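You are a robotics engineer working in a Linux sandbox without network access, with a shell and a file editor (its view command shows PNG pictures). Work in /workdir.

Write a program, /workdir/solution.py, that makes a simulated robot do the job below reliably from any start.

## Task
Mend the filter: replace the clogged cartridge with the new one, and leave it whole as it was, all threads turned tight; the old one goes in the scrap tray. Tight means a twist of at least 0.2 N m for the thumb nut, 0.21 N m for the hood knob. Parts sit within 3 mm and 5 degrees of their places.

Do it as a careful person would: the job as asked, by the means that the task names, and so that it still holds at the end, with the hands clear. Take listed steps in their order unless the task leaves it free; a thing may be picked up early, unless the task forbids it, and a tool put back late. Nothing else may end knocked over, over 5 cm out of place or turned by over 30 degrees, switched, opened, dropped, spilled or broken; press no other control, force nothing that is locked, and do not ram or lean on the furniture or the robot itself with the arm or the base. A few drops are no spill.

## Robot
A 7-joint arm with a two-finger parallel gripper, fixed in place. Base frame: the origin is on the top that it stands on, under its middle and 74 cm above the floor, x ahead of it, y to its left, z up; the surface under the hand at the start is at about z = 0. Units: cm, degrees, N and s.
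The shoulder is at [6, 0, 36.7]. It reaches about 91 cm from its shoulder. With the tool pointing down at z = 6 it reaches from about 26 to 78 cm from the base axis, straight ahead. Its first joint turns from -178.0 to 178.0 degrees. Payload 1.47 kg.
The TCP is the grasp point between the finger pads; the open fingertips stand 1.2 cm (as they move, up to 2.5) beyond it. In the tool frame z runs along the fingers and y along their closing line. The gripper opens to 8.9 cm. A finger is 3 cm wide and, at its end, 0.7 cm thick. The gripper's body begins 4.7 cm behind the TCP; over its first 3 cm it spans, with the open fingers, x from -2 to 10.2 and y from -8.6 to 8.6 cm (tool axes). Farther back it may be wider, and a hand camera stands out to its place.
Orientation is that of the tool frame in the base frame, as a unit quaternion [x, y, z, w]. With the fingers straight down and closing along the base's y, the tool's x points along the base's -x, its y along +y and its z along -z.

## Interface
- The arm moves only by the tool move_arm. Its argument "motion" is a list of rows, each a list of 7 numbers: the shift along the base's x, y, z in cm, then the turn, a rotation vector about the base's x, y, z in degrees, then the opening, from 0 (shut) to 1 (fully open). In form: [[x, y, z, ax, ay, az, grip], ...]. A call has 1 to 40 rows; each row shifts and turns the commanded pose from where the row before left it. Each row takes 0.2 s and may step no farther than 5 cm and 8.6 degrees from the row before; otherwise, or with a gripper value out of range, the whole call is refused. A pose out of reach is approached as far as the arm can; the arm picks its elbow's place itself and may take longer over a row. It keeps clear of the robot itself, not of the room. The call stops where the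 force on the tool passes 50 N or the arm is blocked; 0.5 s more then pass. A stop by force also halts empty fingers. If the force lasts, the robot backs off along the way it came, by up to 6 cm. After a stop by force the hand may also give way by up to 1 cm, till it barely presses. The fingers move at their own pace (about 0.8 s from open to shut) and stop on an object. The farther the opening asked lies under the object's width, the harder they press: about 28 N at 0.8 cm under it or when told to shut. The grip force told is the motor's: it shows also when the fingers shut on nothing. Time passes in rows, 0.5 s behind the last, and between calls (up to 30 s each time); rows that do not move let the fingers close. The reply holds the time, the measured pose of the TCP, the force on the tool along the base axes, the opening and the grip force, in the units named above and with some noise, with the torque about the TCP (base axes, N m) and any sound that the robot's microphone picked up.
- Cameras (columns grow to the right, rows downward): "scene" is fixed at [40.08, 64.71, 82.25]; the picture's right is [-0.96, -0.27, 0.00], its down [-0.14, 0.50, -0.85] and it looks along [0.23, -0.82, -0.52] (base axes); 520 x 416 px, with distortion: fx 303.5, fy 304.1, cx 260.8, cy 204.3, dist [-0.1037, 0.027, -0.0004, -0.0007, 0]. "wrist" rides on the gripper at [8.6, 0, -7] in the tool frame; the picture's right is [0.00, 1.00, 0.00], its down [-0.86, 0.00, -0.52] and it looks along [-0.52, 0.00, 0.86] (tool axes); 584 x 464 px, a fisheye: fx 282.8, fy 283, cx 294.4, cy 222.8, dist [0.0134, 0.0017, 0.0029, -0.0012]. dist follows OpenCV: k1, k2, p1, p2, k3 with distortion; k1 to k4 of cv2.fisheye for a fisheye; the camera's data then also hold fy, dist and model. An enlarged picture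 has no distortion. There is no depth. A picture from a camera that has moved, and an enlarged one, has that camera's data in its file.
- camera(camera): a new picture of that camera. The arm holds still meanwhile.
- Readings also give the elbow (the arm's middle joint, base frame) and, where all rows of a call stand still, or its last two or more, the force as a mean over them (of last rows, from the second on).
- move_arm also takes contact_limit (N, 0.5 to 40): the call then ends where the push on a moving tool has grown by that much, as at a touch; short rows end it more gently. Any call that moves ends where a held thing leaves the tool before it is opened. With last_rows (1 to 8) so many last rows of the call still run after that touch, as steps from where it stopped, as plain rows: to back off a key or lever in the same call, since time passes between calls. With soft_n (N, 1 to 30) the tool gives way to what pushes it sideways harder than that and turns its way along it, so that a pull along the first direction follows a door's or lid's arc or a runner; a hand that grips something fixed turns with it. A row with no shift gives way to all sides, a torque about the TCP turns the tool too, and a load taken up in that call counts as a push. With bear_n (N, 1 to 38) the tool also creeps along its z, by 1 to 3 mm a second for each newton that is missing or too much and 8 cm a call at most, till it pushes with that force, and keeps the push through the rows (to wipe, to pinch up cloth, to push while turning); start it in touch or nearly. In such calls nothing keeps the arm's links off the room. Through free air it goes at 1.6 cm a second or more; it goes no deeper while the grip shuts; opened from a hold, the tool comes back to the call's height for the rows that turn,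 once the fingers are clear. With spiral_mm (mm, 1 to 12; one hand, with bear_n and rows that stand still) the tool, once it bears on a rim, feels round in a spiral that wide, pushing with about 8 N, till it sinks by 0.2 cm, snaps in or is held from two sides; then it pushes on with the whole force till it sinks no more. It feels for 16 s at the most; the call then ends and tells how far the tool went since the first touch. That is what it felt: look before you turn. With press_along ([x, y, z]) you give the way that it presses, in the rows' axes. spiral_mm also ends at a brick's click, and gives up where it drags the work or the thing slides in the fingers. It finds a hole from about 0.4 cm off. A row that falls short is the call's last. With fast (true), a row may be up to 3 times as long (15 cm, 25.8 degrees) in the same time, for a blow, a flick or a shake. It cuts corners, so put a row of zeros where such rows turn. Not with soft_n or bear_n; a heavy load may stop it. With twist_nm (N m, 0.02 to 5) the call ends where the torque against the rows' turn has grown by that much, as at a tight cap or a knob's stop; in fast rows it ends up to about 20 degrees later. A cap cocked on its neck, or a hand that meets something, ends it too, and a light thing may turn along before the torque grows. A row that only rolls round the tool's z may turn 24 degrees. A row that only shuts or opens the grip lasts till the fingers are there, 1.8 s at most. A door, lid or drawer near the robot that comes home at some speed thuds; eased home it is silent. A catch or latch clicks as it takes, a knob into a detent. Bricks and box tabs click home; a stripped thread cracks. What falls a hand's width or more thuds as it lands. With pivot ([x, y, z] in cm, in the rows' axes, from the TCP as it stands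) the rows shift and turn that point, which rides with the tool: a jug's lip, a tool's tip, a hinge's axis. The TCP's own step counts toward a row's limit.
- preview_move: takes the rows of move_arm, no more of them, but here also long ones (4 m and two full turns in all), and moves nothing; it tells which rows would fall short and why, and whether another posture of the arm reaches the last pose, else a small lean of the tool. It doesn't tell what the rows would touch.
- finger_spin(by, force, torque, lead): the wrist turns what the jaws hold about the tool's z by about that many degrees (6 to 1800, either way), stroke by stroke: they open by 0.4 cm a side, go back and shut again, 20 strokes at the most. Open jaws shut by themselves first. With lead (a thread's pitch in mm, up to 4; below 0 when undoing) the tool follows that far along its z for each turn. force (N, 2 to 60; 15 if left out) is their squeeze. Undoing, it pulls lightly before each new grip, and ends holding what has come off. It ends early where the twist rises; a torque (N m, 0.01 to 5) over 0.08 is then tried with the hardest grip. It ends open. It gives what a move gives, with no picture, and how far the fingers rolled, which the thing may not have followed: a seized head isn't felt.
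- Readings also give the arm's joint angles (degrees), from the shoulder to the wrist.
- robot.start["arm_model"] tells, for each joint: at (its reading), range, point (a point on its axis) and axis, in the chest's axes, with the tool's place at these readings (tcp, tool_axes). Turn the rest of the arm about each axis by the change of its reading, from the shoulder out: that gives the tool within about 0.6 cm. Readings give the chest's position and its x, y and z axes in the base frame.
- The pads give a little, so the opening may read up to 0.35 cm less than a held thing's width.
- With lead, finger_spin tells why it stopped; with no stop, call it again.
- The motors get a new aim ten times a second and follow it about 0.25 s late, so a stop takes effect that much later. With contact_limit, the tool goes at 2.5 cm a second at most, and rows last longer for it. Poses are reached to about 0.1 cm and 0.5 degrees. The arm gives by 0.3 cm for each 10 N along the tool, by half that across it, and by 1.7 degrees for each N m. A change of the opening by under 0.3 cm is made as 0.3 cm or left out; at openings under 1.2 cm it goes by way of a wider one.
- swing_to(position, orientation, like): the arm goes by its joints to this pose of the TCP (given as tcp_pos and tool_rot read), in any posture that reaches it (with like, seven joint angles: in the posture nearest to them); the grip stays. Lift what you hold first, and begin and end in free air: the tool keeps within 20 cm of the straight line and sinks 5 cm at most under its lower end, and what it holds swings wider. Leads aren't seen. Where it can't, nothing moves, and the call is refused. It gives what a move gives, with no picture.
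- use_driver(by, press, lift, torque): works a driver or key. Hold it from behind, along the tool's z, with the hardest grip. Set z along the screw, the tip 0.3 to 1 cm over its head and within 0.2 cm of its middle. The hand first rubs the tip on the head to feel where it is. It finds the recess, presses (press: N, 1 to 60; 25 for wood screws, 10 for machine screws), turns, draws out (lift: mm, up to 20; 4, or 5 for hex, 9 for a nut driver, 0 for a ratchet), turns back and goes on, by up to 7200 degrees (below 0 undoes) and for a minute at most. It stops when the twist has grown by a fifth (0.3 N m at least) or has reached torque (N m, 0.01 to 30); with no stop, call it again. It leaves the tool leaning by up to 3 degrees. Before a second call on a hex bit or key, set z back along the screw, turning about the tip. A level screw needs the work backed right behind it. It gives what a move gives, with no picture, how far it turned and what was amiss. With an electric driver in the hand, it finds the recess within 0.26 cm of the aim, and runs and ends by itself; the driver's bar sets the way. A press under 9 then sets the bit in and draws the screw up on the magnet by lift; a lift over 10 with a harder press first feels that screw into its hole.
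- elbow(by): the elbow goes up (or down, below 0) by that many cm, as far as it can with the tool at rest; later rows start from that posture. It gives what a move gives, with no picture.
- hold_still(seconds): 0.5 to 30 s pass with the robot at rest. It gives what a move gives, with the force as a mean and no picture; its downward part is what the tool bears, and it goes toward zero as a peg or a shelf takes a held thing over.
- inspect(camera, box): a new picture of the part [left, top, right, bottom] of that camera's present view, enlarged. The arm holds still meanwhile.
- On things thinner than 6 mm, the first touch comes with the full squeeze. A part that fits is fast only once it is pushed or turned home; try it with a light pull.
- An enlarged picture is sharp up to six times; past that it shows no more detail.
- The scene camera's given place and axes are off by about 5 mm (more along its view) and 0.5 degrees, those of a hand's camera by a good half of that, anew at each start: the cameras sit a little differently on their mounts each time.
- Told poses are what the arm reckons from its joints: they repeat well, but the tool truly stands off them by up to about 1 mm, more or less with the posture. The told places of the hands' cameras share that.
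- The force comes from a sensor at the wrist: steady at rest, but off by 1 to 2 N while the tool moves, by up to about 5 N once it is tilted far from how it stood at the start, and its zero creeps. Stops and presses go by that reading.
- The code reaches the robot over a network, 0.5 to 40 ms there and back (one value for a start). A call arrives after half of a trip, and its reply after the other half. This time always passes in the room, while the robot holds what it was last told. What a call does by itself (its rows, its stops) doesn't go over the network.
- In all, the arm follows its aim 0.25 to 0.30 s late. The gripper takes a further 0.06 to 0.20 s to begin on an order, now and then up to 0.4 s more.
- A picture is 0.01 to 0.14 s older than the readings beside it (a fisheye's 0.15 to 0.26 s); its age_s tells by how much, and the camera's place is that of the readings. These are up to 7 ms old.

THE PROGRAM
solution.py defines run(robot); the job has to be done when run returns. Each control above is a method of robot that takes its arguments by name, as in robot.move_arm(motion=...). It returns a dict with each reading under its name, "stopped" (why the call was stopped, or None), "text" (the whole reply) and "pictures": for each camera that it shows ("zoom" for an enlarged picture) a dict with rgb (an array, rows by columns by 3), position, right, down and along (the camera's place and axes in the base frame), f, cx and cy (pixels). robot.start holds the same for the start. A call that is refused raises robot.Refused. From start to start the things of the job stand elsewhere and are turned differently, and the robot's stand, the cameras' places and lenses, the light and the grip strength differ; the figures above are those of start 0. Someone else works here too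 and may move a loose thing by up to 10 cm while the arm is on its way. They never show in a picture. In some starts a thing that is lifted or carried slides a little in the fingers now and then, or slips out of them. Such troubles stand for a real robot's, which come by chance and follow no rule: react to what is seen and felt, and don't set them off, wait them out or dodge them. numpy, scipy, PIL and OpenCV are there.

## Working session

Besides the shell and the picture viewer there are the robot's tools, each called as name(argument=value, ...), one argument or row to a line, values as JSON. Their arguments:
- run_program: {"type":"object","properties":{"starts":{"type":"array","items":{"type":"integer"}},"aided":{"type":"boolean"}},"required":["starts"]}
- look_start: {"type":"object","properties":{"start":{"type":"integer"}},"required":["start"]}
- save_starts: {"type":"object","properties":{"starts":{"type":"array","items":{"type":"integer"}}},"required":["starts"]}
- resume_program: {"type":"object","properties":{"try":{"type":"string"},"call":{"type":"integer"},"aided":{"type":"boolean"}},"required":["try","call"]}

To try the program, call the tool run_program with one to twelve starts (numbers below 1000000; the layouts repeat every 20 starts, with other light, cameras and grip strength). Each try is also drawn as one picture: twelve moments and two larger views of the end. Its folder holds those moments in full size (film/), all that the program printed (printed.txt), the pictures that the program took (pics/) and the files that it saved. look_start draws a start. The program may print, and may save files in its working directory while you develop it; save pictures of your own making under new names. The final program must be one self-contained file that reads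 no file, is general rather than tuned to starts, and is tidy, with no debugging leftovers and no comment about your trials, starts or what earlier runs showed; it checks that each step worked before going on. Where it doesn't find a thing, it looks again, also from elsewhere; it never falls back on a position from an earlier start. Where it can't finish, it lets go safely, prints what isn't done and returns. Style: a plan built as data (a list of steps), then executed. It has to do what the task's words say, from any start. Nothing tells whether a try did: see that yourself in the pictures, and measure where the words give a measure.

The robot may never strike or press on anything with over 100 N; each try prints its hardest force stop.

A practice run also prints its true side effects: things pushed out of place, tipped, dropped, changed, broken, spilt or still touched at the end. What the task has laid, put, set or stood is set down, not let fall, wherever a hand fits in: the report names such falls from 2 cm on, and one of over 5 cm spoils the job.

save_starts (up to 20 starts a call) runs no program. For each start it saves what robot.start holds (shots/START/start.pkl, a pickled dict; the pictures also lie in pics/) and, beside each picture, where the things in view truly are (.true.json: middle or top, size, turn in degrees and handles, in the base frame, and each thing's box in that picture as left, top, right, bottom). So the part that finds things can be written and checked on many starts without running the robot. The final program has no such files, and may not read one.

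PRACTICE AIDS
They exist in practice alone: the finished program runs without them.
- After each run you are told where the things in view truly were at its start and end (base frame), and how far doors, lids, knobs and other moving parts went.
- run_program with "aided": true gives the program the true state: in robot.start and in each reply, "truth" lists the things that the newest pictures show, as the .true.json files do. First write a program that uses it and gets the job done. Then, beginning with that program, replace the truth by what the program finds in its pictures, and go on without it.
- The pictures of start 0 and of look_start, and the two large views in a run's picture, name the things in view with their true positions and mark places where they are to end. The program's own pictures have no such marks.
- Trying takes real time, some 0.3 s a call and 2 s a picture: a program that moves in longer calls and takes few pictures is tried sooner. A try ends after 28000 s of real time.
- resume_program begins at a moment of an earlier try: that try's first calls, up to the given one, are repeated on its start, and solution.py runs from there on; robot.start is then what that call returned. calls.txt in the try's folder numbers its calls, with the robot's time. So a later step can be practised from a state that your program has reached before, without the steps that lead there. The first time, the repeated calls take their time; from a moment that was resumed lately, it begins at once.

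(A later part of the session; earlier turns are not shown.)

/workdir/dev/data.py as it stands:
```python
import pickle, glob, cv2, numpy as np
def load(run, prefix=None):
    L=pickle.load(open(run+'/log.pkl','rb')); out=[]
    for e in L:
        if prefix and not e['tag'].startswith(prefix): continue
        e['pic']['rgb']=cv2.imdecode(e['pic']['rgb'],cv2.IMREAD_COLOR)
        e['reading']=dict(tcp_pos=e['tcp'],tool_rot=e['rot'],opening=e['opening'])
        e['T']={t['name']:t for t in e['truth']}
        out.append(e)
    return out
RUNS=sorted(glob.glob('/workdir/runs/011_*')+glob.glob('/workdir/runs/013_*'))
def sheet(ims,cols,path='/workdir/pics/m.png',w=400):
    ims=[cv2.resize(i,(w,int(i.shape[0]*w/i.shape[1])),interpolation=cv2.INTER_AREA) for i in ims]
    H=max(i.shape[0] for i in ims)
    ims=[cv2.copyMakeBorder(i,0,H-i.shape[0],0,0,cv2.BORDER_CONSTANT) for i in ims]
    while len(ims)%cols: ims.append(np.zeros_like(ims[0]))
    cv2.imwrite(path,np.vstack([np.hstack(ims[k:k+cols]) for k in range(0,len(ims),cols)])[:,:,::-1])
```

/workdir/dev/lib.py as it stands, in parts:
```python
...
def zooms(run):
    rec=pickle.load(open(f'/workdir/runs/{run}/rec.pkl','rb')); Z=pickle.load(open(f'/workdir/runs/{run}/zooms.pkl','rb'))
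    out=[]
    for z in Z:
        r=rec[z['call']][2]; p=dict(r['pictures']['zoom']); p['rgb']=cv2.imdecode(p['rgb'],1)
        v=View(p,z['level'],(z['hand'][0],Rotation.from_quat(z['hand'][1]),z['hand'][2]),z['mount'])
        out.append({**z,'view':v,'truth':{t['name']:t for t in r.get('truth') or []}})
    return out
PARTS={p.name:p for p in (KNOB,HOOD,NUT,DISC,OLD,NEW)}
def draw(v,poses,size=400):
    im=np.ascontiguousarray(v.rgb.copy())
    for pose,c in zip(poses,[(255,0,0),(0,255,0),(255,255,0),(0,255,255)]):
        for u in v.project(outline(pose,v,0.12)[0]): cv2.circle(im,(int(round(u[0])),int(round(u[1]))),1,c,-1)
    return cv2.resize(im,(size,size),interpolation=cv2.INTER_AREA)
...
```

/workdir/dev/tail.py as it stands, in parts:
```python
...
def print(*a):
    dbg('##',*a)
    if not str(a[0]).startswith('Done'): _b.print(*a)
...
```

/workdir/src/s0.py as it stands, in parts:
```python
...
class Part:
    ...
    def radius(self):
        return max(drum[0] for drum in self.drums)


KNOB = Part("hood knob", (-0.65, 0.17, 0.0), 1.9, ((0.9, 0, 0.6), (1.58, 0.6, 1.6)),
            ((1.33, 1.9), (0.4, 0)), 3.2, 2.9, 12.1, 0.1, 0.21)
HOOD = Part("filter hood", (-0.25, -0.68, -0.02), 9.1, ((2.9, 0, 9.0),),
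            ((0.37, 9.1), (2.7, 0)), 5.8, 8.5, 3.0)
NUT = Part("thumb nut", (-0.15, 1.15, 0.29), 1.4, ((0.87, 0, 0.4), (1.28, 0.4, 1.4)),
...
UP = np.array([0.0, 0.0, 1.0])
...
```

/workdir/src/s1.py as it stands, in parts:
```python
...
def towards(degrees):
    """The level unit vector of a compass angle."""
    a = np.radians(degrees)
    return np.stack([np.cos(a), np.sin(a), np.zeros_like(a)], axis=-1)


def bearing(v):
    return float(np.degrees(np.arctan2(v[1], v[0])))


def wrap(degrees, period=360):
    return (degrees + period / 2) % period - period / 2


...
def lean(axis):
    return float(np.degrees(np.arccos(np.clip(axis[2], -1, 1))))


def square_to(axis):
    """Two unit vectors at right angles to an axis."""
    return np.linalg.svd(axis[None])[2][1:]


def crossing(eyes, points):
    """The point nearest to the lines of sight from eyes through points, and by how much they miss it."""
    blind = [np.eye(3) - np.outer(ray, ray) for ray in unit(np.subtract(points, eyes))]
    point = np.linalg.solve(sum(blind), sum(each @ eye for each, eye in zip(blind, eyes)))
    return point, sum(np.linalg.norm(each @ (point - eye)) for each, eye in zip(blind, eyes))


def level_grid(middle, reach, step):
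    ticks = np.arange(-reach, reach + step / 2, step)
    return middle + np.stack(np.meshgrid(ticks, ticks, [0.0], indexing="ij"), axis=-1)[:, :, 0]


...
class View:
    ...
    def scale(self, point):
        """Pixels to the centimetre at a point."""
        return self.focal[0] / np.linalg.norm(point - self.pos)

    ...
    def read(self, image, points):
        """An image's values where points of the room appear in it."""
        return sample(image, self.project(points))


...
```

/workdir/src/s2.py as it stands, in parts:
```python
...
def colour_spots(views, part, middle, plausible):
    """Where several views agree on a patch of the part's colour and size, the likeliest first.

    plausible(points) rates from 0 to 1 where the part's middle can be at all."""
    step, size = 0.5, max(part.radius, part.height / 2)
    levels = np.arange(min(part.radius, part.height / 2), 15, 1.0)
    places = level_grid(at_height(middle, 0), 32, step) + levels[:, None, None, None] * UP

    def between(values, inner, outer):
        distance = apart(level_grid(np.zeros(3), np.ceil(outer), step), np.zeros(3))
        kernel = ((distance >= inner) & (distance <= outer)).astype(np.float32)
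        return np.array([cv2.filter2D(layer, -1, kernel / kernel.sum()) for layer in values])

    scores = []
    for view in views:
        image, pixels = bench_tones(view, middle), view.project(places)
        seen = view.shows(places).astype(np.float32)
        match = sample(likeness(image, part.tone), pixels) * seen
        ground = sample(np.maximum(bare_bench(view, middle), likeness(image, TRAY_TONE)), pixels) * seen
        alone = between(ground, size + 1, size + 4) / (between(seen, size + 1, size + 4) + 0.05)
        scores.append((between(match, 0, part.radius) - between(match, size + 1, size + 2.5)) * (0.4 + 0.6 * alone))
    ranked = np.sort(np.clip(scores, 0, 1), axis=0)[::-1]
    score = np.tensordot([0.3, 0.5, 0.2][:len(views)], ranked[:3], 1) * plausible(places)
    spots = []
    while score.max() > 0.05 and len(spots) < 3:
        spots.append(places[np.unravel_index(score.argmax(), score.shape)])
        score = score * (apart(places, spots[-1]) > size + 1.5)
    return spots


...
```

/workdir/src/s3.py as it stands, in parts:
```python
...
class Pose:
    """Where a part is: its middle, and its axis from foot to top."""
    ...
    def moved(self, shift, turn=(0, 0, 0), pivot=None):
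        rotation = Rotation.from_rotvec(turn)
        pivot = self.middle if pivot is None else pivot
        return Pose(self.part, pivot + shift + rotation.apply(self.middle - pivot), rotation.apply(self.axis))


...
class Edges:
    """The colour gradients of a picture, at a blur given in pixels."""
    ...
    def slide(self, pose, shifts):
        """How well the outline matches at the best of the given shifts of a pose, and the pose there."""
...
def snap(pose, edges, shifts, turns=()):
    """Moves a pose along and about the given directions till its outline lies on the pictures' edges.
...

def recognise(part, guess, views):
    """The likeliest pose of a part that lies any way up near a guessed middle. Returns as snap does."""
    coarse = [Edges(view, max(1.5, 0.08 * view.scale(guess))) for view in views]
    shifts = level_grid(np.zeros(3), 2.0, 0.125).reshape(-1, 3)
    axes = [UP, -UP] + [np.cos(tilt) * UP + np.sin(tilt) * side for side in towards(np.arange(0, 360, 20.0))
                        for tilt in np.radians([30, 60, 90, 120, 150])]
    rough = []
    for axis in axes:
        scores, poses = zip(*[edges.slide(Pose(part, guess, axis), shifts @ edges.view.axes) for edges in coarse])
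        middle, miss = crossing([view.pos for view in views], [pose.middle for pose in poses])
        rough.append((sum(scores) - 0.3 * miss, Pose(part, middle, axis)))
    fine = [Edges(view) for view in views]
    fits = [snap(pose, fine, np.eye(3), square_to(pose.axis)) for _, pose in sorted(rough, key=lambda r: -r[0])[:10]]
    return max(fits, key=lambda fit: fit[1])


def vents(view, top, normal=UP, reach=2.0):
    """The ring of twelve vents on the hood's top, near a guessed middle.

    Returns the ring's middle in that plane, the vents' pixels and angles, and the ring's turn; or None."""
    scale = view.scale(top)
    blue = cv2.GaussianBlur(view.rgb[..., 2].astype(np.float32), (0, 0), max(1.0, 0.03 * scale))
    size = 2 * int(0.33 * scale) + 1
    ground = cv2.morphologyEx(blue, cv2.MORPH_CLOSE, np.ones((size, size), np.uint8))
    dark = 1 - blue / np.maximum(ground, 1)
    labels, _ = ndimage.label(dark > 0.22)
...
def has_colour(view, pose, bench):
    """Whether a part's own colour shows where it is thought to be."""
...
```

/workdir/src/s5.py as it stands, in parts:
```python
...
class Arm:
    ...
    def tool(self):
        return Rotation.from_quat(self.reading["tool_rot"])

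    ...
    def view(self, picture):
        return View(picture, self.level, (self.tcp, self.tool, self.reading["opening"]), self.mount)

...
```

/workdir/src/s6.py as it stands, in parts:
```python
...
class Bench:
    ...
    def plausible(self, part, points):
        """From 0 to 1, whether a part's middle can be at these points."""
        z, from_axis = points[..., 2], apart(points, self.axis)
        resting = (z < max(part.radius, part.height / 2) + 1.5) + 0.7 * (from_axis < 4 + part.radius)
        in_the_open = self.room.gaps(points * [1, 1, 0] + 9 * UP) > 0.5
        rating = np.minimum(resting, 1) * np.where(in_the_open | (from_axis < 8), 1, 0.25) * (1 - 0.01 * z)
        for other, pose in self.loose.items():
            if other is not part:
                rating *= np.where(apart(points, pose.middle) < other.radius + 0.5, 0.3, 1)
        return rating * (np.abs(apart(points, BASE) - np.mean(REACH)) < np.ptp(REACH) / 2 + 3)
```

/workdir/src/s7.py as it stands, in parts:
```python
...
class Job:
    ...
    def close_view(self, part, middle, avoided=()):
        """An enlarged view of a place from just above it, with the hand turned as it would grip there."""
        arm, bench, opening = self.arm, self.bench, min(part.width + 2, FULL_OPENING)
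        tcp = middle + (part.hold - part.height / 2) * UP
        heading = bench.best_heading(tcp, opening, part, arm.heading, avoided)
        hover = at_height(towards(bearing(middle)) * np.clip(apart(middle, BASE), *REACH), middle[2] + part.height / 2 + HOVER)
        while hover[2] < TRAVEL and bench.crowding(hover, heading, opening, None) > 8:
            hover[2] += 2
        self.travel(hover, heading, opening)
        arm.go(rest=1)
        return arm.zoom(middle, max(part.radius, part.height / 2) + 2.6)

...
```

```bash
cd /workdir; grep -A12 "reach_for new cartridge grasp \[ 56.1 -31.6" runs/028_start0/dbg.txt | head -13 | cut -c1-200; grep -A7 "reach_for clamp disc grasp \[ 49.3" runs/028_start5/dbg.txt | head -24 | grep contact_limit=5 | cut -c1-200; python3 - <<'EOF'
exec(open('dev/lib.py').read())
ims=[]
def pick(run,part,idx):
    Z=[z for z in zooms(run) if z['who']=='close_view' and z['part']==part]
    for i in idx: ims.append(Z[i]['view'].rgb); print(run,part,i,Z[i]['point'].round(1),Z[i]['truth'].get(part,{}).get('centre'))
pick('028_start0','new cartridge',[3,4])
pick('028_start5','clamp disc',[2,3])
pick('028_start7','hood knob',[2,5])
pick('028_start11','filter hood',[2,3])
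pick('028_start0','filter hood',[2,3])
pick('028_start5','filter hood',[2,3])
sheet(ims,4,w=380)
EOF
```

```text
  > reach_for new cartridge grasp [ 56.1 -31.6   2.8] h47 w4.0 p-20 turn90
    . 573 t970 [55.44, -32.17, 21.07] h-60 p0.4 F [-0.2, 0.2, -0.6] Tz -0.02 o 6.0 0.1 
    . 574 t974 [56.11, -31.66, 21.06] h47 p0.2 F [-0.6, 0.4, -0.6] Tz -0.01 o 5.6 0.0 
    . 575 t977 [56.1, -31.72, 15.62] h47 p0.3 F [-1.7, 0.7, 0.9] Tz -0.02 o 5.6 0.0 contact_limit=6 stopped in row 14: the force on the tool changed b
    . 576 t978 [56.03, -31.65, 20.95] h47 p0.2 F [0.0, 0.2, -1.0] Tz -0.01 o 5.6 0.0 
  < reach_for False
  > locate new cartridge
    > seen_anyhow new cartridge [ 55.47 -32.22   1.88]
      > close_view new cartridge [ 55.47 -32.22   1.88]
        . 577 t979 [55.44, -32.26, 20.98] h40 p0.3 F [-0.3, 0.2, -0.9] Tz -0.01 o 6.0 0.0 
        . 578 t984 [55.44, -32.25, 11.62] h40 p0.2 F [-0.8, 0.2, -0.4] Tz -0.02 o 6.0 0.2 contact_limit=6 
        . 579 t985 [55.44, -32.24, 11.62] h40 p0.2 F [-0.6, 0.5, -0.7] Tz -0.01 o 6.0 0.0 
        . 580 t986 [55.44, -32.25, 11.63] h40 p0.2 F [-0.7, 0.5, -0.7] Tz -0.01 o 6.0 0.0 
    . 377 t625 [49.34, -18.9, 4.78] h-71 p0.0 F [0.9, -0.3, 0.9] Tz 0.0 o 3.95 0.1 contact_limit=5 stopped in row 9: the force on the tool changed by
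    . 387 t641 [49.3, -18.98, 4.8] h-51 p-0.1 F [0.2, -0.2, 1.7] Tz -0.01 o 3.95 0.1 contact_limit=5 stopped in row 9: the force on the tool changed by
    . 397 t658 [49.29, -18.99, 4.81] h-71 p0.1 F [1.0, -0.8, 0.8] Tz 0.02 o 3.91 0.0 contact_limit=5 stopped in row 10: the force on the tool changed b
028_start0 new cartridge 3 [ 55.5 -32.    2. ] [55.5, -32.2, 1.9]
028_start0 new cartridge 4 [ 55.5 -32.    2. ] [55.5, -32.2, 1.9]
028_start5 clamp disc 2 [ 49.7 -18.8   0.7] [49.2, -18.9, 0.7]
028_start5 clamp disc 3 [ 49.7 -18.8   0.7] [49.2, -18.9, 0.7]
028_start7 hood knob 2 [ 50.6 -28.    1. ] [86.2, -28.5, 1.0]
028_start7 hood knob 5 [ 51.6 -26.8   2.9] [86.2, -28.5, 1.0]
028_start11 filter hood 2 [ 65.  -24.9   2.9] [64.9, -24.2, 2.9]
028_start11 filter hood 3 [ 65.  -24.9   2.9] [64.9, -24.2, 2.9]
028_start0 filter hood 2 [26.1  6.   2.9] [26.0, 9.1, 2.9]
028_start0 filter hood 3 [26.1  6.   2.9] [26.0, 9.1, 2.9]
028_start5 filter hood 2 [ 54.3 -19.9   2.9] [56.4, -22.3, 2.9]
028_start5 filter hood 3 [ 54.3 -19.9   2.9] [56.4, -22.3, 2.9]
```

View /workdir/pics/m.png

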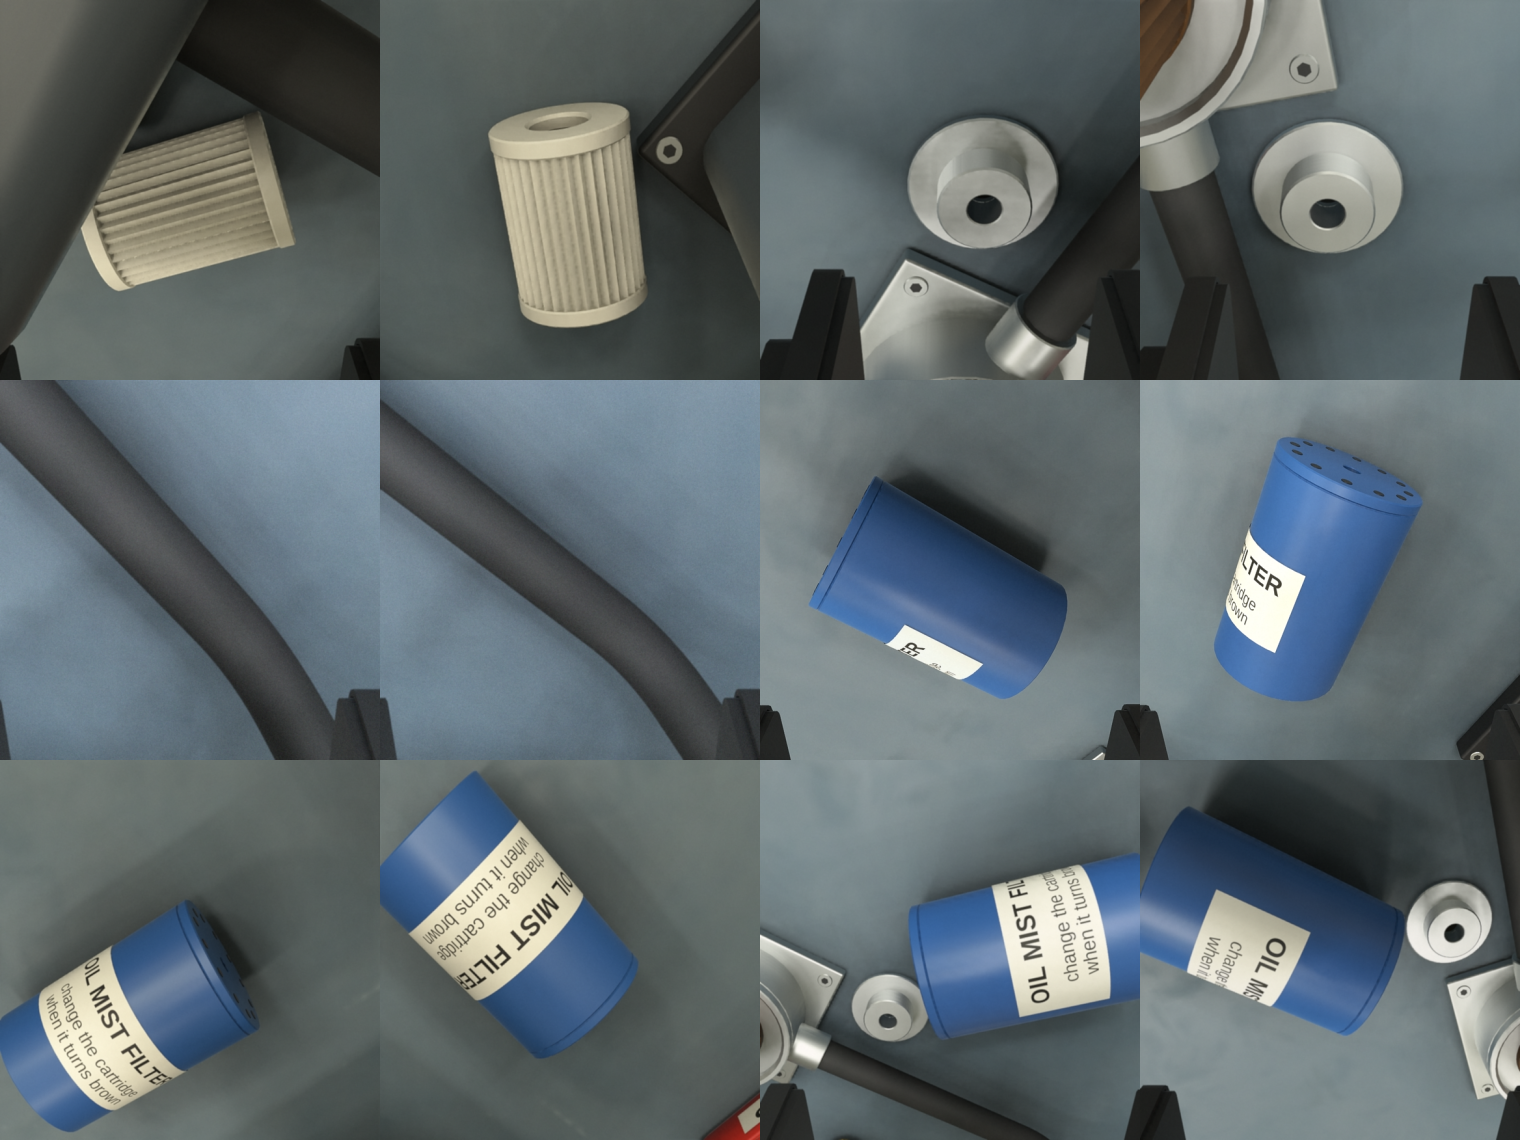

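```bash
cd /workdir; cat > dev/a3.py <<'EOF'
exec(open('dev/lib.py').read())
import time
Z=[z for z in zooms('028_start11') if z['who']=='close_view' and z['part']=='filter hood']
V=[Z[2]['view'],Z[3]['view']]
t=time.time(); pose,share,n=recognise(HOOD,Z[2]['point'],V); print(pose.middle,pose.axis,share,n,time.time()-t)
sheet([draw(v,[pose],760) for v in V],2,w=760)
EOF
python3 dev/a3.py
```

```text
[ 64.94473892 -24.41642745   3.00046266] [0.99951146 0.03106361 0.00344881] 0.3677612214848202 428 2.3424620628356934
```

View /workdir/pics/m.png

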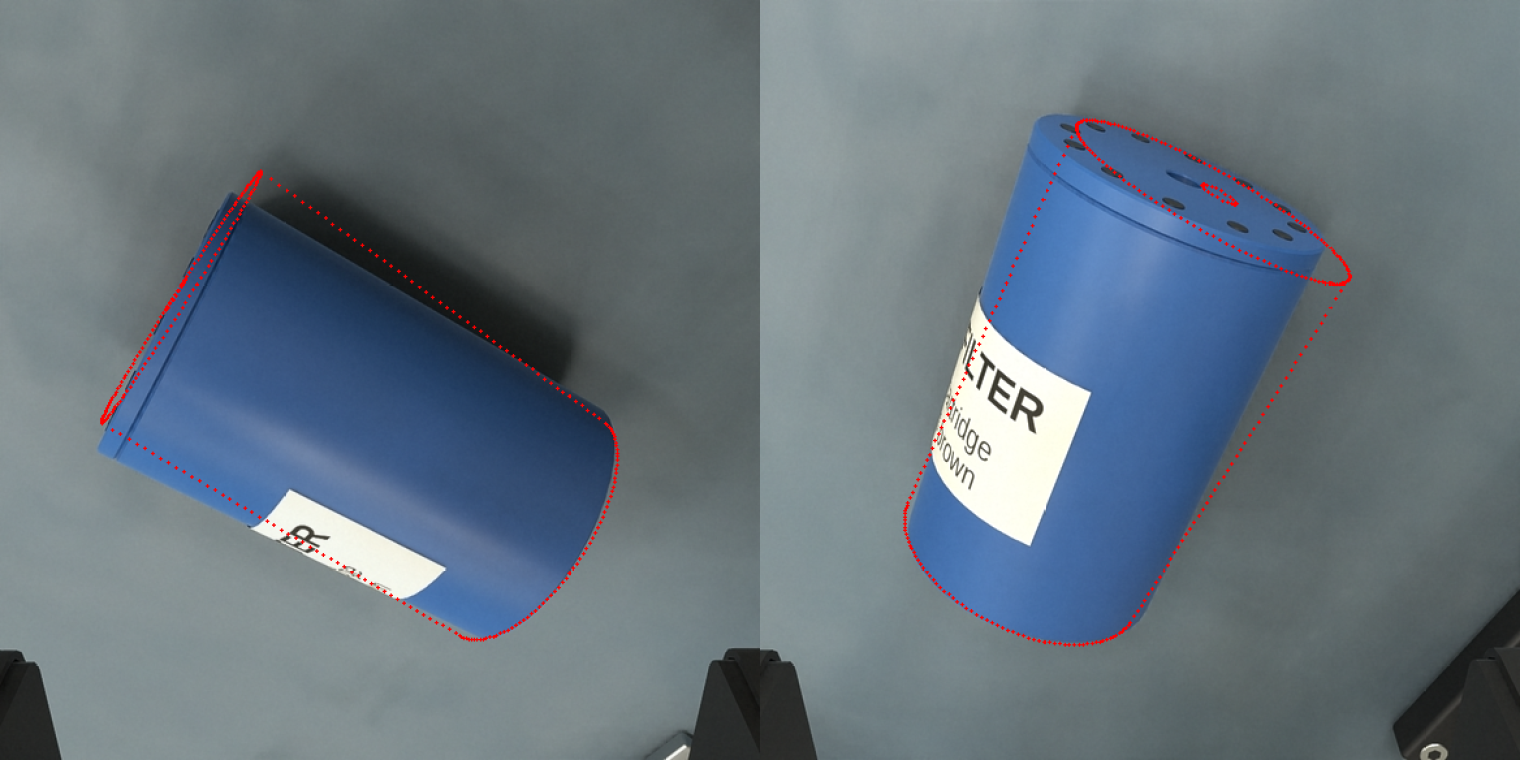

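```bash
cd /workdir; python3 - <<'EOF'
def between(path,a,b,new):
    s=open(path).read(); i=s.index(a); j=s.index(b,i); open(path,'w').write(s[:i]+new+s[j:])
def sub(path,old,new,count=1):
    s=open(path).read(); assert s.count(old)>=1,(path,old); open(path,'w').write(s.replace(old,new,count))
between('src/s3.py','def recognise(','def vents(','''def recognise(part, guess, views):
    """The likeliest pose of a part that lies any way up near a guessed middle, and how well it matches."""
    coarse = [Edges(view, (0.05 + 0.02 * part.size) * view.scale(guess)) for view in views]
    fine = [Edges(view) for view in views]

    def best_of(poses, reach, step, count):
        shifts, rated = level_grid(np.zeros(3), reach, step).reshape(-1, 3), []
        for pose in poses:
            scores, seen = zip(*[edges.slide(pose, shifts @ edges.view.axes) for edges in coarse])
            middle, miss = crossing([view.pos for view in views], [each.middle for each in seen])
            rated.append((sum(scores) - 0.3 * miss, Pose(part, middle, pose.axis)))
        return [pose for _, pose in sorted(rated, key=lambda pair: -pair[0])[:count]]

    axes = [UP, -UP] + [np.cos(tilt) * UP + np.sin(tilt) * side for side in towards(np.arange(0, 360, 15.0))
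                        for tilt in np.radians([30, 60, 90, 120, 150])]
    fits = []
    for pose in best_of([Pose(part, guess, axis) for axis in axes], 1.3 + 0.45 * part.size, 0.08 + 0.03 * part.size, 8):
        turns = level_grid(np.zeros(3), 0.18, 0.09).reshape(-1, 3)[:, :2] @ square_to(pose.axis)
        pose = best_of([pose.moved(0, turn) for turn in turns], 0.5, 0.1, 1)[0]
        pose, share, _ = snap(pose, fine, np.eye(3), square_to(pose.axis))
        fits.append((pose, share, [edges.slide(pose, np.zeros((1, 3)))[0] for edges in fine + coarse]))
    return fits


''')
sub('src/s0.py','''        return max(drum[0] for drum in self.drums)
''','''        return max(drum[0] for drum in self.drums)

    @property
    def size(self):
        return max(self.radius, self.height / 2)
''')
sub('src/s0.py','((0.37, 9.1), (2.7, 0))','((0.37, 9.1), (2.9, 8.62), (2.7, 0))')
s=open('src/s2.py').read().replace('step, size = 0.5, max(part.radius, part.height / 2)','step, size = 0.5, part.size'); open('src/s2.py','w').write(s)
sub('src/s7.py','max(part.radius, part.height / 2) + 2.6','1.3 * part.size + 2.2')
sub('src/s6.py','max(part.radius, part.height / 2) + 1.5','part.size + 1.5')
EOF
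cat >> dev/lib.py <<'EOF'
def pairs(run):
    """pairs of close views taken for one recognise call, with the last known truth"""
    Z=zooms(run); T={}; out=[]
    for a,b in zip(Z,Z[1:]):
        T.update(a['truth'])
        if a['who']==b['who']=='close_view' and a['part']==b['part'] and np.allclose(a['point'],b['point']) and abs(wrap(bearing(a['view'].tool.apply([1,0,0]))-bearing(b['view'].tool.apply([1,0,0]))))>70:
            out.append((PARTS[a['part']],a['point'],[a['view'],b['view']],{**T,**b['truth']}.get(a['part']),a['tone']))
    return out
EOF
cat > dev/a4.py <<'EOF'
exec(open('dev/lib.py').read())
import sys,time
from multiprocessing import Pool
cv2.setNumThreads(1)
def one(run):
    out=[];seen=[]
    for i,(part,guess,V,T,tone) in enumerate(pairs(run)):
        if any(p is part and np.linalg.norm(g-guess)<0.4 for p,g in seen): continue
        seen.append((part,guess))
        t=time.process_time(); fits=recognise(part,guess,V)
        out.append((run,i,part.name,guess,T,[(p.middle,p.axis,p.sag,s,sc,[has_colour(v,p,tone) for v in V]) for p,s,sc in fits],time.process_time()-t))
    return out
R=sum(Pool(6).map(one,sys.argv[1:]),[]); pickle.dump(R,open('dev/rec_eval.pkl','wb'))
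EOF
nproc; time OMP_NUM_THREADS=1 python3 dev/a4.py 028_start{0,5,7,8,9,11}
cat > dev/a5.py <<'EOF'
exec(open('dev/lib.py').read())
R=pickle.load(open('dev/rec_eval.pkl','rb'))
rows=[]
for run,i,name,guess,T,fits,t in R:
    key=lambda f: np.mean(f[4][:2])+np.mean(f[4][2:])
    fits=sorted(fits,key=key,reverse=True); m,a,sag,s,sc,col=fits[0]
    there=T and np.linalg.norm(np.array(T['centre'])-guess)<4.5
    err=np.linalg.norm(m-T['centre']) if T else 99
    alt=[f for f in fits if f[1]@a<0.9]
    rows.append((not there,name,'%s %2d %-9s err %5.2f lean %3.0f/%3s low %5.2f share %.2f fine %.2f %.2f coarse %.2f %.2f alt %.2f %s'%(run[4:],i,name.split()[-1],min(err,99),lean(a),T and T['tilt'],m[2]-sag,s,*sc,key(fits[0])-key(alt[0]) if alt else 9,''.join('c' if c else '-' for c in col)),key(fits[0]),any(col)))
for r in sorted(rows):
    if not r[0] or (r[3]>0.35 and r[4]): print('T' if not r[0] else 'F',r[2])
print(len(rows),max(r[-1] for r in R))
EOF
python3 dev/a5.py
```

```text
2
T start0  2 disc      err  0.11 lean   0/  0 low -0.09 share 0.88 fine 0.85 0.81 coarse 0.85 0.72 alt 0.18 cc
T start11  2 disc      err  0.08 lean   0/  0 low -0.08 share 0.89 fine 0.79 0.83 coarse 0.70 0.82 alt 0.15 cc
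T start5  3 disc      err  0.11 lean   0/  0 low -0.10 share 0.89 fine 0.84 0.85 coarse 0.79 0.79 alt 0.25 cc
T start7  1 disc      err  0.16 lean   0/  0 low -0.13 share 0.86 fine 0.82 0.82 coarse 0.85 0.76 alt 0.24 cc
T start9  3 disc      err  0.11 lean 179/180 low -0.03 share 0.76 fine 0.79 0.93 coarse 0.97 1.00 alt 9.00 cc
T start9  6 disc      err  0.17 lean 179/180 low -0.15 share 0.84 fine 0.92 0.85 coarse 1.00 0.97 alt 9.00 cc
T start0 19 hood      err  2.25 lean  92/ 90 low  0.15 share 0.38 fine 0.29 0.36 coarse 0.37 0.56 alt 0.30 cc
T start0 20 hood      err  3.42 lean  58/ 90 low -3.26 share 0.31 fine 0.18 0.12 coarse 0.40 0.35 alt 0.05 cc
T start0 22 hood      err  1.65 lean 113/ 90 low -0.04 share 0.27 fine 0.33 0.23 coarse 0.54 0.36 alt 0.03 --
T start0 23 hood      err  2.43 lean  31/ 90 low -3.31 share 0.26 fine 0.15 0.26 coarse 0.33 0.35 alt 0.01 c-
T start0 24 hood      err  2.08 lean  24/ 90 low -3.60 share 0.26 fine 0.32 0.12 coarse 0.60 0.26 alt 0.06 -c
T start0 27 hood      err  0.43 lean  95/ 90 low -0.02 share 0.44 fine 0.51 0.46 coarse 0.63 0.58 alt 0.43 --
T start0 30 hood      err  0.12 lean  90/ 90 low  0.07 share 0.57 fine 0.63 0.65 coarse 0.59 0.76 alt 0.03 cc
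T start0 32 hood      err  0.45 lean  90/ 90 low -0.01 share 0.56 fine 0.44 0.62 coarse 0.42 0.64 alt 0.72 cc
T start0 33 hood      err  0.11 lean  89/ 90 low  0.02 share 0.72 fine 0.79 0.81 coarse 0.61 0.82 alt 0.39 cc
T start0 35 hood      err  0.15 lean  90/ 90 low  0.04 share 0.68 fine 0.79 0.77 coarse 0.66 0.67 alt 0.35 cc
T start0 38 hood      err  1.41 lean  90/ 90 low  1.25 share 0.32 fine 0.30 0.33 coarse 0.45 0.49 alt 0.05 cc
T start0 39 hood      err  0.11 lean  88/ 90 low -0.16 share 0.70 fine 0.83 0.79 coarse 0.66 0.75 alt 0.63 cc
T start11  8 hood      err  0.09 lean  90/ 90 low  0.04 share 0.57 fine 0.67 0.63 coarse 0.67 0.69 alt 0.01 cc
T start11 11 hood      err  0.25 lean  93/ 90 low -0.03 share 0.47 fine 0.61 0.46 coarse 0.76 0.70 alt 0.19 cc
T start11 12 hood      err  0.54 lean  94/ 90 low  0.09 share 0.50 fine 0.41 0.55 coarse 0.50 0.64 alt 0.58 cc
T start11 13 hood      err  0.12 lean  90/ 90 low  0.10 share 0.48 fine 0.62 0.63 coarse 0.79 0.60 alt 0.07 cc
T start11 14 hood      err  0.16 lean  92/ 90 low -0.03 share 0.60 fine 0.85 0.72 coarse 0.59 0.72 alt 0.12 cc
T start11 16 hood      err  0.12 lean  93/ 90 low -0.16 share 0.51 fine 0.51 0.73 coarse 0.48 0.57 alt 0.23 cc
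T start5  7 hood      err  0.09 lean  91/ 90 low -0.02 share 0.61 fine 0.79 0.64 coarse 0.53 0.62 alt 0.90 --
T start5  8 hood      err  0.07 lean  90/ 90 low -0.01 share 0.65 fine 0.89 0.88 coarse 0.80 0.91 alt 0.56 --
T start5  9 hood      err  0.08 lean  91/ 90 low  0.02 share 0.60 fine 0.82 0.76 coarse 0.66 0.60 alt 1.02 --
T start5 12 hood      err  3.43 lean 119/ 90 low -0.25 share 0.35 fine 0.50 0.05 coarse 0.55 0.10 alt 0.06 c-
T start5 15 hood      err  0.11 lean  90/ 90 low  0.10 share 0.66 fine 0.74 0.78 coarse 0.64 0.65 alt 1.06 --
T start5 16 hood      err  0.15 lean  92/ 90 low -0.20 share 0.56 fine 0.61 0.52 coarse 0.65 0.50 alt 0.56 --
T start5 18 hood      err  0.10 lean  91/ 90 low -0.01 share 0.65 fine 0.81 0.74 coarse 0.53 0.60 alt 0.85 --
T start5 21 hood      err  0.03 lean  90/ 90 low -0.03 share 0.55 fine 0.78 0.76 coarse 0.59 0.59 alt 0.02 --
T start5 23 hood      err  0.13 lean  92/ 90 low -0.11 share 0.56 fine 0.63 0.53 coarse 0.65 0.49 alt 0.62 --
T start7 91 hood      err  0.10 lean   0/  0 low  0.06 share 0.71 fine 0.81 0.79 coarse 0.89 0.88 alt 0.35 cc
T start8 49 hood      err  0.13 lean  90/ 90 low  0.03 share 0.50 fine 0.54 0.58 coarse 0.64 0.67 alt 0.02 cc
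T start8 50 hood      err  0.21 lean  90/ 90 low  0.15 share 0.56 fine 0.64 0.48 coarse 0.67 0.65 alt 0.02 cc
T start8 51 hood      err  0.08 lean   0/  0 low  0.01 share 0.71 fine 0.87 0.84 coarse 0.93 0.91 alt 0.38 cc
T start0  3 knob      err  0.16 lean 179/180 low -0.09 share 0.89 fine 0.68 0.83 coarse 0.80 0.77 alt 0.18 cc
T start0  5 knob      err  0.11 lean  89/ 90 low -0.06 share 0.84 fine 0.68 0.72 coarse 0.83 0.70 alt 0.34 cc
T start11  3 knob      err  0.13 lean 179/180 low -0.11 share 0.92 fine 0.87 0.72 coarse 0.70 0.79 alt 0.10 cc
T start11  5 knob      err  0.11 lean   1/  0 low -0.04 share 0.93 fine 0.83 0.86 coarse 0.85 0.86 alt 9.00 cc
T start11  6 knob      err  0.13 lean   1/  0 low -0.06 share 0.93 fine 0.79 0.81 coarse 0.86 0.83 alt 9.00 cc
T start5  4 knob      err  0.17 lean   2/  0 low -0.08 share 0.88 fine 0.78 0.68 coarse 0.83 0.80 alt 9.00 cc
T start8 43 knob      err  0.16 lean 179/180 low -0.09 share 0.93 fine 0.72 0.75 coarse 0.85 0.72 alt 0.25 cc
T start8 45 knob      err  0.15 lean   2/  0 low -0.05 share 0.89 fine 0.75 0.75 coarse 0.81 0.89 alt 9.00 cc
T start8 46 knob      err  0.16 lean  21/  0 low -0.25 share 0.66 fine 0.52 0.45 coarse 0.86 0.72 alt 9.00 cc
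T start0  0 cartridge err  0.13 lean   1/  0 low -0.09 share 0.91 fine 0.97 0.97 coarse 1.00 0.99 alt 0.00 cc
T start0  6 cartridge err  0.04 lean  90/ 90 low -0.13 share 0.76 fine 0.83 0.79 coarse 0.80 0.74 alt 0.02 cc
T start11  0 cartridge err  0.13 lean 179/  0 low -0.09 share 0.93 fine 0.99 0.97 coarse 1.00 0.99 alt 0.00 cc
T start11  7 cartridge err  0.18 lean 180/  0 low -0.14 share 0.94 fine 0.87 0.99 coarse 0.85 1.00 alt 0.00 cc
T start5  0 cartridge err  0.20 lean 180/  0 low -0.13 share 0.96 fine 0.99 0.99 coarse 1.00 1.00 alt 0.00 cc
T start5  5 cartridge err  0.15 lean   0/  0 low -0.09 share 0.94 fine 0.93 0.99 coarse 0.96 1.00 alt 0.00 cc
T start5  6 cartridge err  0.14 lean   0/  0 low -0.09 share 0.93 fine 0.99 0.99 coarse 1.00 1.00 alt 0.00 cc
T start7  0 cartridge err  0.15 lean 180/  0 low -0.09 share 0.92 fine 0.98 0.94 coarse 1.00 0.98 alt 0.00 cc
T start8  0 cartridge err  0.21 lean 179/  0 low -0.15 share 0.78 fine 0.94 0.96 coarse 1.00 0.99 alt 0.00 cc
T start8 47 cartridge err  0.13 lean  89/ 90 low -0.12 share 0.84 fine 0.96 0.74 coarse 0.93 0.71 alt 0.02 cc
T start9  0 cartridge err  0.20 lean   0/  0 low -0.14 share 0.95 fine 0.95 0.98 coarse 0.98 1.00 alt 0.00 cc
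T start0  1 nut       err  0.07 lean   2/  0 low -0.09 share 0.94 fine 0.87 0.71 coarse 0.99 0.99 alt 9.00 cc
T start11  1 nut       err  0.05 lean   2/  0 low -0.00 share 0.90 fine 0.77 0.80 coarse 0.97 0.99 alt 9.00 cc
T start5  1 nut       err  0.10 lean   2/  0 low -0.09 share 0.95 fine 0.94 0.73 coarse 0.97 1.00 alt 9.00 -c
T start8  1 nut       err  0.87 lean  60/  0 low  0.13 share 0.45 fine 0.41 0.13 coarse 0.39 0.43 alt 0.09 -c
T start8  2 nut       err  0.83 lean  57/  0 low  0.21 share 0.53 fine 0.43 0.37 coarse 0.61 0.40 alt 0.47 c-
T start8  3 nut       err  0.14 lean   2/  0 low -0.12 share 0.82 fine 0.93 0.58 coarse 0.98 0.74 alt 0.88 cc
T start8  6 nut       err  0.12 lean   2/  0 low -0.13 share 0.75 fine 0.88 0.36 coarse 0.97 0.27 alt 0.56 c-
T start8 10 nut       err  0.86 lean  57/  0 low  0.26 share 0.52 fine 0.39 0.37 coarse 0.55 0.41 alt 0.77 c-
T start8 12 nut       err  0.13 lean   2/  0 low -0.12 share 0.93 fine 0.80 0.91 coarse 1.00 0.92 alt 0.96 cc
T start9  1 nut       err  0.13 lean  91/ 90 low -0.04 share 0.91 fine 0.61 0.79 coarse 0.51 0.92 alt 0.81 cc
T start9  2 nut       err  0.13 lean  91/ 90 low -0.05 share 0.91 fine 0.60 0.72 coarse 0.47 0.92 alt 0.80 cc
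F start8 15 disc      err 37.82 lean 119/  0 low  1.71 share 0.46 fine 0.34 0.11 coarse 0.30 0.37 alt 0.06 c-
F start8 16 disc      err 36.23 lean 120/  0 low  1.73 share 0.47 fine 0.36 0.18 coarse 0.46 0.40 alt 0.25 c-
F start8 17 disc      err 52.34 lean 167/  0 low  0.65 share 0.47 fine 0.35 0.30 coarse 0.49 0.27 alt 0.16 cc
F start8 18 disc      err 51.90 lean 179/  0 low  3.96 share 0.77 fine 0.63 0.48 coarse 0.76 0.66 alt 9.00 cc
F start8 19 disc      err 41.46 lean  83/  0 low  5.30 share 0.34 fine 0.64 -0.01 coarse 0.70 0.06 alt 0.06 cc
F start8 20 disc      err 40.75 lean  58/  0 low  1.90 share 0.43 fine 0.20 0.13 coarse 0.42 0.23 alt 0.11 c-
F start8 22 disc      err 38.32 lean 113/  0 low -0.23 share 0.38 fine 0.30 -0.06 coarse 0.53 0.12 alt 0.01 c-
F start8 23 disc      err 38.34 lean 105/  0 low -0.58 share 0.53 fine 0.52 0.14 coarse 0.67 0.21 alt 0.03 c-
F start8 24 disc      err 35.87 lean 110/  0 low -2.11 share 0.39 fine 0.28 0.13 coarse 0.45 0.16 alt 0.18 c-
F start8 25 disc      err 34.73 lean  80/  0 low  0.97 share 0.41 fine 0.13 0.18 coarse 0.44 0.12 alt 0.01 c-
F start8 28 disc      err 51.94 lean 156/  0 low  0.73 share 0.40 fine 0.36 0.06 coarse 0.60 0.20 alt 0.08 c-
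F start8 29 disc      err 51.69 lean 127/  0 low  2.02 share 0.42 fine 0.09 0.35 coarse 0.17 0.53 alt 0.02 cc
F start8 30 disc      err 40.91 lean 115/  0 low  0.34 share 0.44 fine 0.61 0.14 coarse 0.78 0.34 alt 0.14 c-
F start8 31 disc      err 37.57 lean 131/  0 low  2.72 share 0.45 fine 0.31 0.15 coarse 0.46 0.23 alt 0.07 c-
F start8 33 disc      err 35.77 lean  97/  0 low  0.07 share 0.34 fine 0.19 0.38 coarse 0.22 0.42 alt 0.09 cc
F start8 34 disc      err 43.84 lean 113/  0 low -0.78 share 0.54 fine 0.09 0.58 coarse 0.05 0.67 alt 0.01 cc
F start8 35 disc      err 42.24 lean  82/  0 low -3.86 share 0.50 fine 0.29 0.54 coarse 0.48 0.63 alt 0.36 cc
F start8 36 disc      err 41.48 lean  76/  0 low -5.77 share 0.34 fine 0.59 -0.04 coarse 0.65 -0.04 alt 0.24 cc
F start8 39 disc      err 43.15 lean  97/  0 low -2.01 share 0.42 fine 0.15 0.44 coarse 0.35 0.76 alt 0.30 cc
F start8 40 disc      err 43.17 lean  79/  0 low  0.97 share 0.42 fine 0.09 0.45 coarse 0.15 0.60 alt 0.27 cc
F start8 41 disc      err 65.29 lean 105/  0 low  1.41 share 0.49 fine 0.49 0.32 coarse 0.54 0.47 alt 0.07 cc
F start8 42 disc      err 69.24 lean  85/  0 low -15.38 share 0.44 fine 0.40 0.17 coarse 0.57 0.19 alt 0.04 cc
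F start0 21 hood      err  3.54 lean 150/ 90 low -4.93 share 0.27 fine -0.03 0.34 coarse 0.10 0.56 alt 0.06 cc
F start0 31 hood      err  2.18 lean 162/ 90 low -2.81 share 0.29 fine 0.15 0.22 coarse 0.34 0.45 alt 0.12 cc
F start0 34 hood      err  4.03 lean  66/ 90 low -0.49 share 0.20 fine 0.21 0.09 coarse 0.32 0.15 alt 0.05 c-
F start0 36 hood      err  0.14 lean  89/ 90 low  0.05 share 0.71 fine 0.84 0.82 coarse 0.68 0.84 alt 0.62 cc
F start0 42 hood      err  0.80 lean  85/ 90 low -1.09 share 0.34 fine 0.26 0.33 coarse 0.50 0.55 alt 0.27 cc
F start0 45 hood      err 35.65 lean  90/ 90 low -1.50 share 0.29 fine 0.25 0.30 coarse 0.25 0.50 alt 0.13 -c
F start11  9 hood      err  1.76 lean  82/ 90 low -1.10 share 0.32 fine 0.23 0.17 coarse 0.35 0.26 alt 0.12 cc
F start11 10 hood      err  2.64 lean 111/ 90 low -2.20 share 0.36 fine 0.05 0.53 coarse 0.08 0.51 alt 0.36 c-
F start11 15 hood      err  5.10 lean  61/ 90 low  1.19 share 0.19 fine 0.18 0.14 coarse 0.31 0.11 alt 0.10 c-
F start5 13 hood      err  3.14 lean 148/ 90 low -4.76 share 0.21 fine 0.18 0.12 coarse 0.36 0.31 alt 0.09 c-
F start7  2 knob      err 34.70 lean  66/180 low  0.92 share 0.71 fine 0.47 0.41 coarse 0.67 0.62 alt 0.15 cc
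F start7  3 knob      err 37.19 lean  63/180 low -3.62 share 0.78 fine 0.58 0.48 coarse 0.80 0.77 alt 0.13 cc
F start7  4 knob      err 37.25 lean  68/180 low -4.32 share 0.54 fine 0.16 0.49 coarse 0.47 0.76 alt 0.16 cc
F start7  5 knob      err 35.15 lean  66/180 low  1.31 share 0.70 fine 0.43 0.30 coarse 0.74 0.71 alt 0.20 cc
F start7  6 knob      err 36.49 lean  64/180 low -1.01 share 0.51 fine 0.40 0.11 coarse 0.75 0.30 alt 0.13 cc
F start7  7 knob      err 34.95 lean  64/180 low  0.70 share 0.72 fine 0.26 0.43 coarse 0.69 0.70 alt 0.06 cc
F start7  8 knob      err 37.68 lean 114/180 low -4.59 share 0.65 fine 0.16 0.44 coarse 0.68 0.75 alt 0.01 cc
F start7  9 knob      err 35.28 lean  65/180 low  1.36 share 0.72 fine 0.17 0.47 coarse 0.63 0.73 alt 0.08 cc
F start7 10 knob      err 36.37 lean  63/180 low -0.20 share 0.80 fine 0.50 0.48 coarse 0.75 0.73 alt 0.18 cc
F start7 11 knob      err 35.14 lean  63/180 low -0.10 share 0.75 fine 0.40 0.47 coarse 0.72 0.74 alt 0.09 cc
F start7 12 knob      err 35.83 lean  64/180 low -1.46 share 0.77 fine 0.49 0.44 coarse 0.76 0.78 alt 0.06 cc
F start7 13 knob      err 37.90 lean  90/180 low -4.16 share 0.50 fine 0.37 0.07 coarse 0.53 0.38 alt 0.11 cc
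F start7 14 knob      err 36.41 lean 103/180 low -0.62 share 0.55 fine 0.13 0.35 coarse 0.42 0.56 alt 0.12 cc
F start7 15 knob      err 36.40 lean  91/180 low -0.43 share 0.44 fine 0.14 0.13 coarse 0.56 0.32 alt 0.09 cc
F start7 16 knob      err 36.84 lean  92/180 low -2.10 share 0.56 fine 0.35 0.20 coarse 0.74 0.50 alt 0.25 cc
F start7 21 knob      err 38.21 lean 110/180 low -5.04 share 0.49 fine -0.01 0.40 coarse 0.06 0.67 alt 0.33 cc
F start7 24 knob      err 36.40 lean  89/180 low -0.66 share 0.53 fine 0.41 0.01 coarse 0.62 0.21 alt 0.01 cc
F start7 25 knob      err 36.14 lean  90/180 low  1.00 share 0.56 fine 0.21 0.35 coarse 0.45 0.62 alt 0.25 cc
F start7 26 knob      err 36.84 lean  97/180 low -1.32 share 0.62 fine 0.38 0.14 coarse 0.69 0.48 alt 0.05 cc
F start7 27 knob      err 35.22 lean 104/180 low  1.51 share 0.62 fine 0.43 0.06 coarse 0.70 0.36 alt 0.06 cc
F start7 28 knob      err 35.62 lean 101/180 low -1.12 share 0.61 fine 0.09 0.31 coarse 0.39 0.62 alt 0.02 cc
F start7 30 knob      err 35.23 lean  99/180 low -2.98 share 0.49 fine 0.22 0.19 coarse 0.54 0.39 alt 0.13 cc
F start7 34 knob      err 36.07 lean 109/180 low -2.29 share 0.60 fine 0.20 0.18 coarse 0.59 0.65 alt 0.04 cc
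F start7 35 knob      err 35.60 lean  64/180 low -1.01 share 0.73 fine 0.42 0.31 coarse 0.69 0.70 alt 0.06 cc
F start7 36 knob      err 36.64 lean  64/180 low -4.17 share 0.46 fine 0.06 -0.02 coarse 0.53 0.15 alt 0.05 cc
F start7 37 knob      err 36.66 lean  91/180 low  0.80 share 0.56 fine 0.18 0.30 coarse 0.45 0.41 alt 0.08 cc
F start7 39 knob      err 36.43 lean  64/180 low -2.06 share 0.67 fine 0.41 0.30 coarse 0.73 0.69 alt 0.04 cc
F start7 40 knob      err 35.54 lean  86/180 low -1.35 share 0.54 fine 0.44 0.00 coarse 0.59 0.14 alt 0.03 cc
F start7 41 knob      err 35.96 lean  71/180 low  0.31 share 0.62 fine 0.27 0.16 coarse 0.62 0.60 alt 0.12 cc
F start7 42 knob      err 36.47 lean  65/180 low -0.37 share 0.79 fine 0.43 0.42 coarse 0.71 0.74 alt 0.04 cc
F start7 43 knob      err 49.28 lean  23/180 low  0.22 share 0.42 fine 0.23 0.32 coarse 0.38 0.51 alt 0.18 -c
F start7 44 knob      err 49.20 lean  23/180 low  0.18 share 0.45 fine 0.26 0.26 coarse 0.38 0.40 alt 0.03 -c
F start7 45 knob      err 36.36 lean  65/180 low -2.69 share 0.71 fine 0.41 0.19 coarse 0.74 0.60 alt 0.00 cc
F start7 48 knob      err 35.82 lean 109/180 low -1.19 share 0.57 fine 0.28 0.26 coarse 0.64 0.61 alt 0.04 cc
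F start7 49 knob      err 58.15 lean  89/180 low  2.01 share 0.45 fine 0.22 0.35 coarse 0.42 0.48 alt 0.02 c-
F start7 51 knob      err 50.03 lean  31/180 low  0.40 share 0.46 fine 0.20 0.31 coarse 0.27 0.52 alt 0.12 -c
F start7 52 knob      err 49.13 lean  23/180 low  0.67 share 0.44 fine 0.26 0.26 coarse 0.37 0.50 alt 0.12 -c
F start7 53 knob      err 36.82 lean  62/180 low -2.98 share 0.76 fine 0.46 0.53 coarse 0.77 0.76 alt 0.07 cc
F start7 54 knob      err 35.73 lean 114/180 low -1.44 share 0.66 fine 0.35 0.44 coarse 0.62 0.71 alt 0.06 cc
F start7 55 knob      err 35.00 lean  63/180 low  0.24 share 0.69 fine 0.29 0.37 coarse 0.64 0.64 alt 0.08 cc
F start7 56 knob      err 36.68 lean  65/180 low -3.33 share 0.69 fine 0.47 0.15 coarse 0.74 0.63 alt 0.05 cc
F start7 57 knob      err 36.19 lean  63/180 low -2.07 share 0.59 fine 0.14 0.40 coarse 0.55 0.72 alt 0.06 cc
F start7 59 knob      err 36.91 lean  66/180 low -3.69 share 0.69 fine 0.50 0.19 coarse 0.77 0.68 alt 0.08 cc
F start7 60 knob      err 35.10 lean  63/180 low -0.02 share 0.72 fine 0.34 0.44 coarse 0.72 0.74 alt 0.05 cc
F start7 62 knob      err 36.94 lean  63/180 low -3.35 share 0.79 fine 0.55 0.50 coarse 0.78 0.77 alt 0.04 cc
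F start7 63 knob      err 40.25 lean  67/180 low -10.00 share 0.39 fine 0.13 0.29 coarse 0.52 0.66 alt 0.06 cc
F start7 65 knob      err 35.05 lean  83/180 low -0.69 share 0.47 fine 0.03 0.41 coarse 0.15 0.67 alt 0.11 cc
F start7 66 knob      err 35.11 lean  90/180 low  1.55 share 0.58 fine 0.54 0.03 coarse 0.76 0.15 alt 0.12 cc
F start7 67 knob      err 36.71 lean 110/180 low -3.33 share 0.66 fine 0.44 0.49 coarse 0.77 0.79 alt 0.04 cc
F start7 68 knob      err 36.94 lean  66/180 low -3.65 share 0.75 fine 0.24 0.55 coarse 0.71 0.79 alt 0.14 cc
F start7 69 knob      err 35.69 lean  65/180 low -0.50 share 0.73 fine 0.48 0.35 coarse 0.76 0.75 alt 0.34 cc
F start7 71 knob      err 37.97 lean 100/180 low -9.28 share 0.45 fine 0.04 0.39 coarse 0.12 0.53 alt 0.04 cc
F start7 74 cartridge err 26.90 lean  99/ 90 low  1.27 share 0.35 fine 0.56 0.04 coarse 0.55 -0.01 alt 0.05 cc
F start7 75 cartridge err 31.78 lean 103/ 90 low -3.30 share 0.38 fine 0.24 0.21 coarse 0.47 0.31 alt 0.41 cc
F start7 76 cartridge err 31.13 lean  75/ 90 low -2.88 share 0.36 fine -0.04 0.43 coarse 0.03 0.42 alt 0.06 cc
F start7 77 cartridge err 35.43 lean  97/ 90 low -1.88 share 0.36 fine 0.07 0.41 coarse 0.19 0.51 alt 0.01 cc
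F start7 79 cartridge err  3.18 lean  95/ 90 low  6.14 share 0.39 fine 0.25 0.13 coarse 0.44 0.22 alt 0.04 cc
F start7 80 cartridge err 37.15 lean  64/ 90 low  0.39 share 0.35 fine 0.08 0.32 coarse 0.00 0.39 alt 0.02 cc
F start7 81 cartridge err 22.75 lean  27/ 90 low -6.45 share 0.40 fine 0.19 0.64 coarse 0.27 0.77 alt 0.00 cc
F start7 84 cartridge err  5.48 lean  87/ 90 low  5.70 share 0.48 fine 0.37 0.04 coarse 0.42 0.12 alt 0.15 c-
F start7 85 cartridge err 33.51 lean  97/ 90 low  2.84 share 0.47 fine 0.57 0.04 coarse 0.60 0.09 alt 0.12 cc
F start7 86 cartridge err 35.70 lean 109/ 90 low  1.40 share 0.33 fine 0.67 0.00 coarse 0.64 0.06 alt 0.02 cc
F start7 87 cartridge err 14.74 lean  95/ 90 low -1.61 share 0.32 fine 0.12 0.25 coarse 0.27 0.35 alt 0.11 -c
F start7 88 cartridge err 35.69 lean  99/ 90 low -1.14 share 0.38 fine 0.16 0.35 coarse 0.15 0.26 alt 0.10 cc
F start7 89 cartridge err 50.03 lean  93/ 90 low  3.64 share 0.42 fine 0.15 0.71 coarse 0.63 0.75 alt 0.11 cc
F start7 90 cartridge err 52.33 lean  89/ 90 low -1.85 share 0.32 fine 0.23 0.23 coarse 0.35 0.26 alt 0.01 c-
F start8  5 nut       err 13.67 lean  62/  0 low 11.38 share 0.55 fine -0.02 0.52 coarse 0.03 0.64 alt 0.23 c-
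186 5.133354579999995
real	6m15.222s
user	10m45.114s
sys	0m1.185s
```

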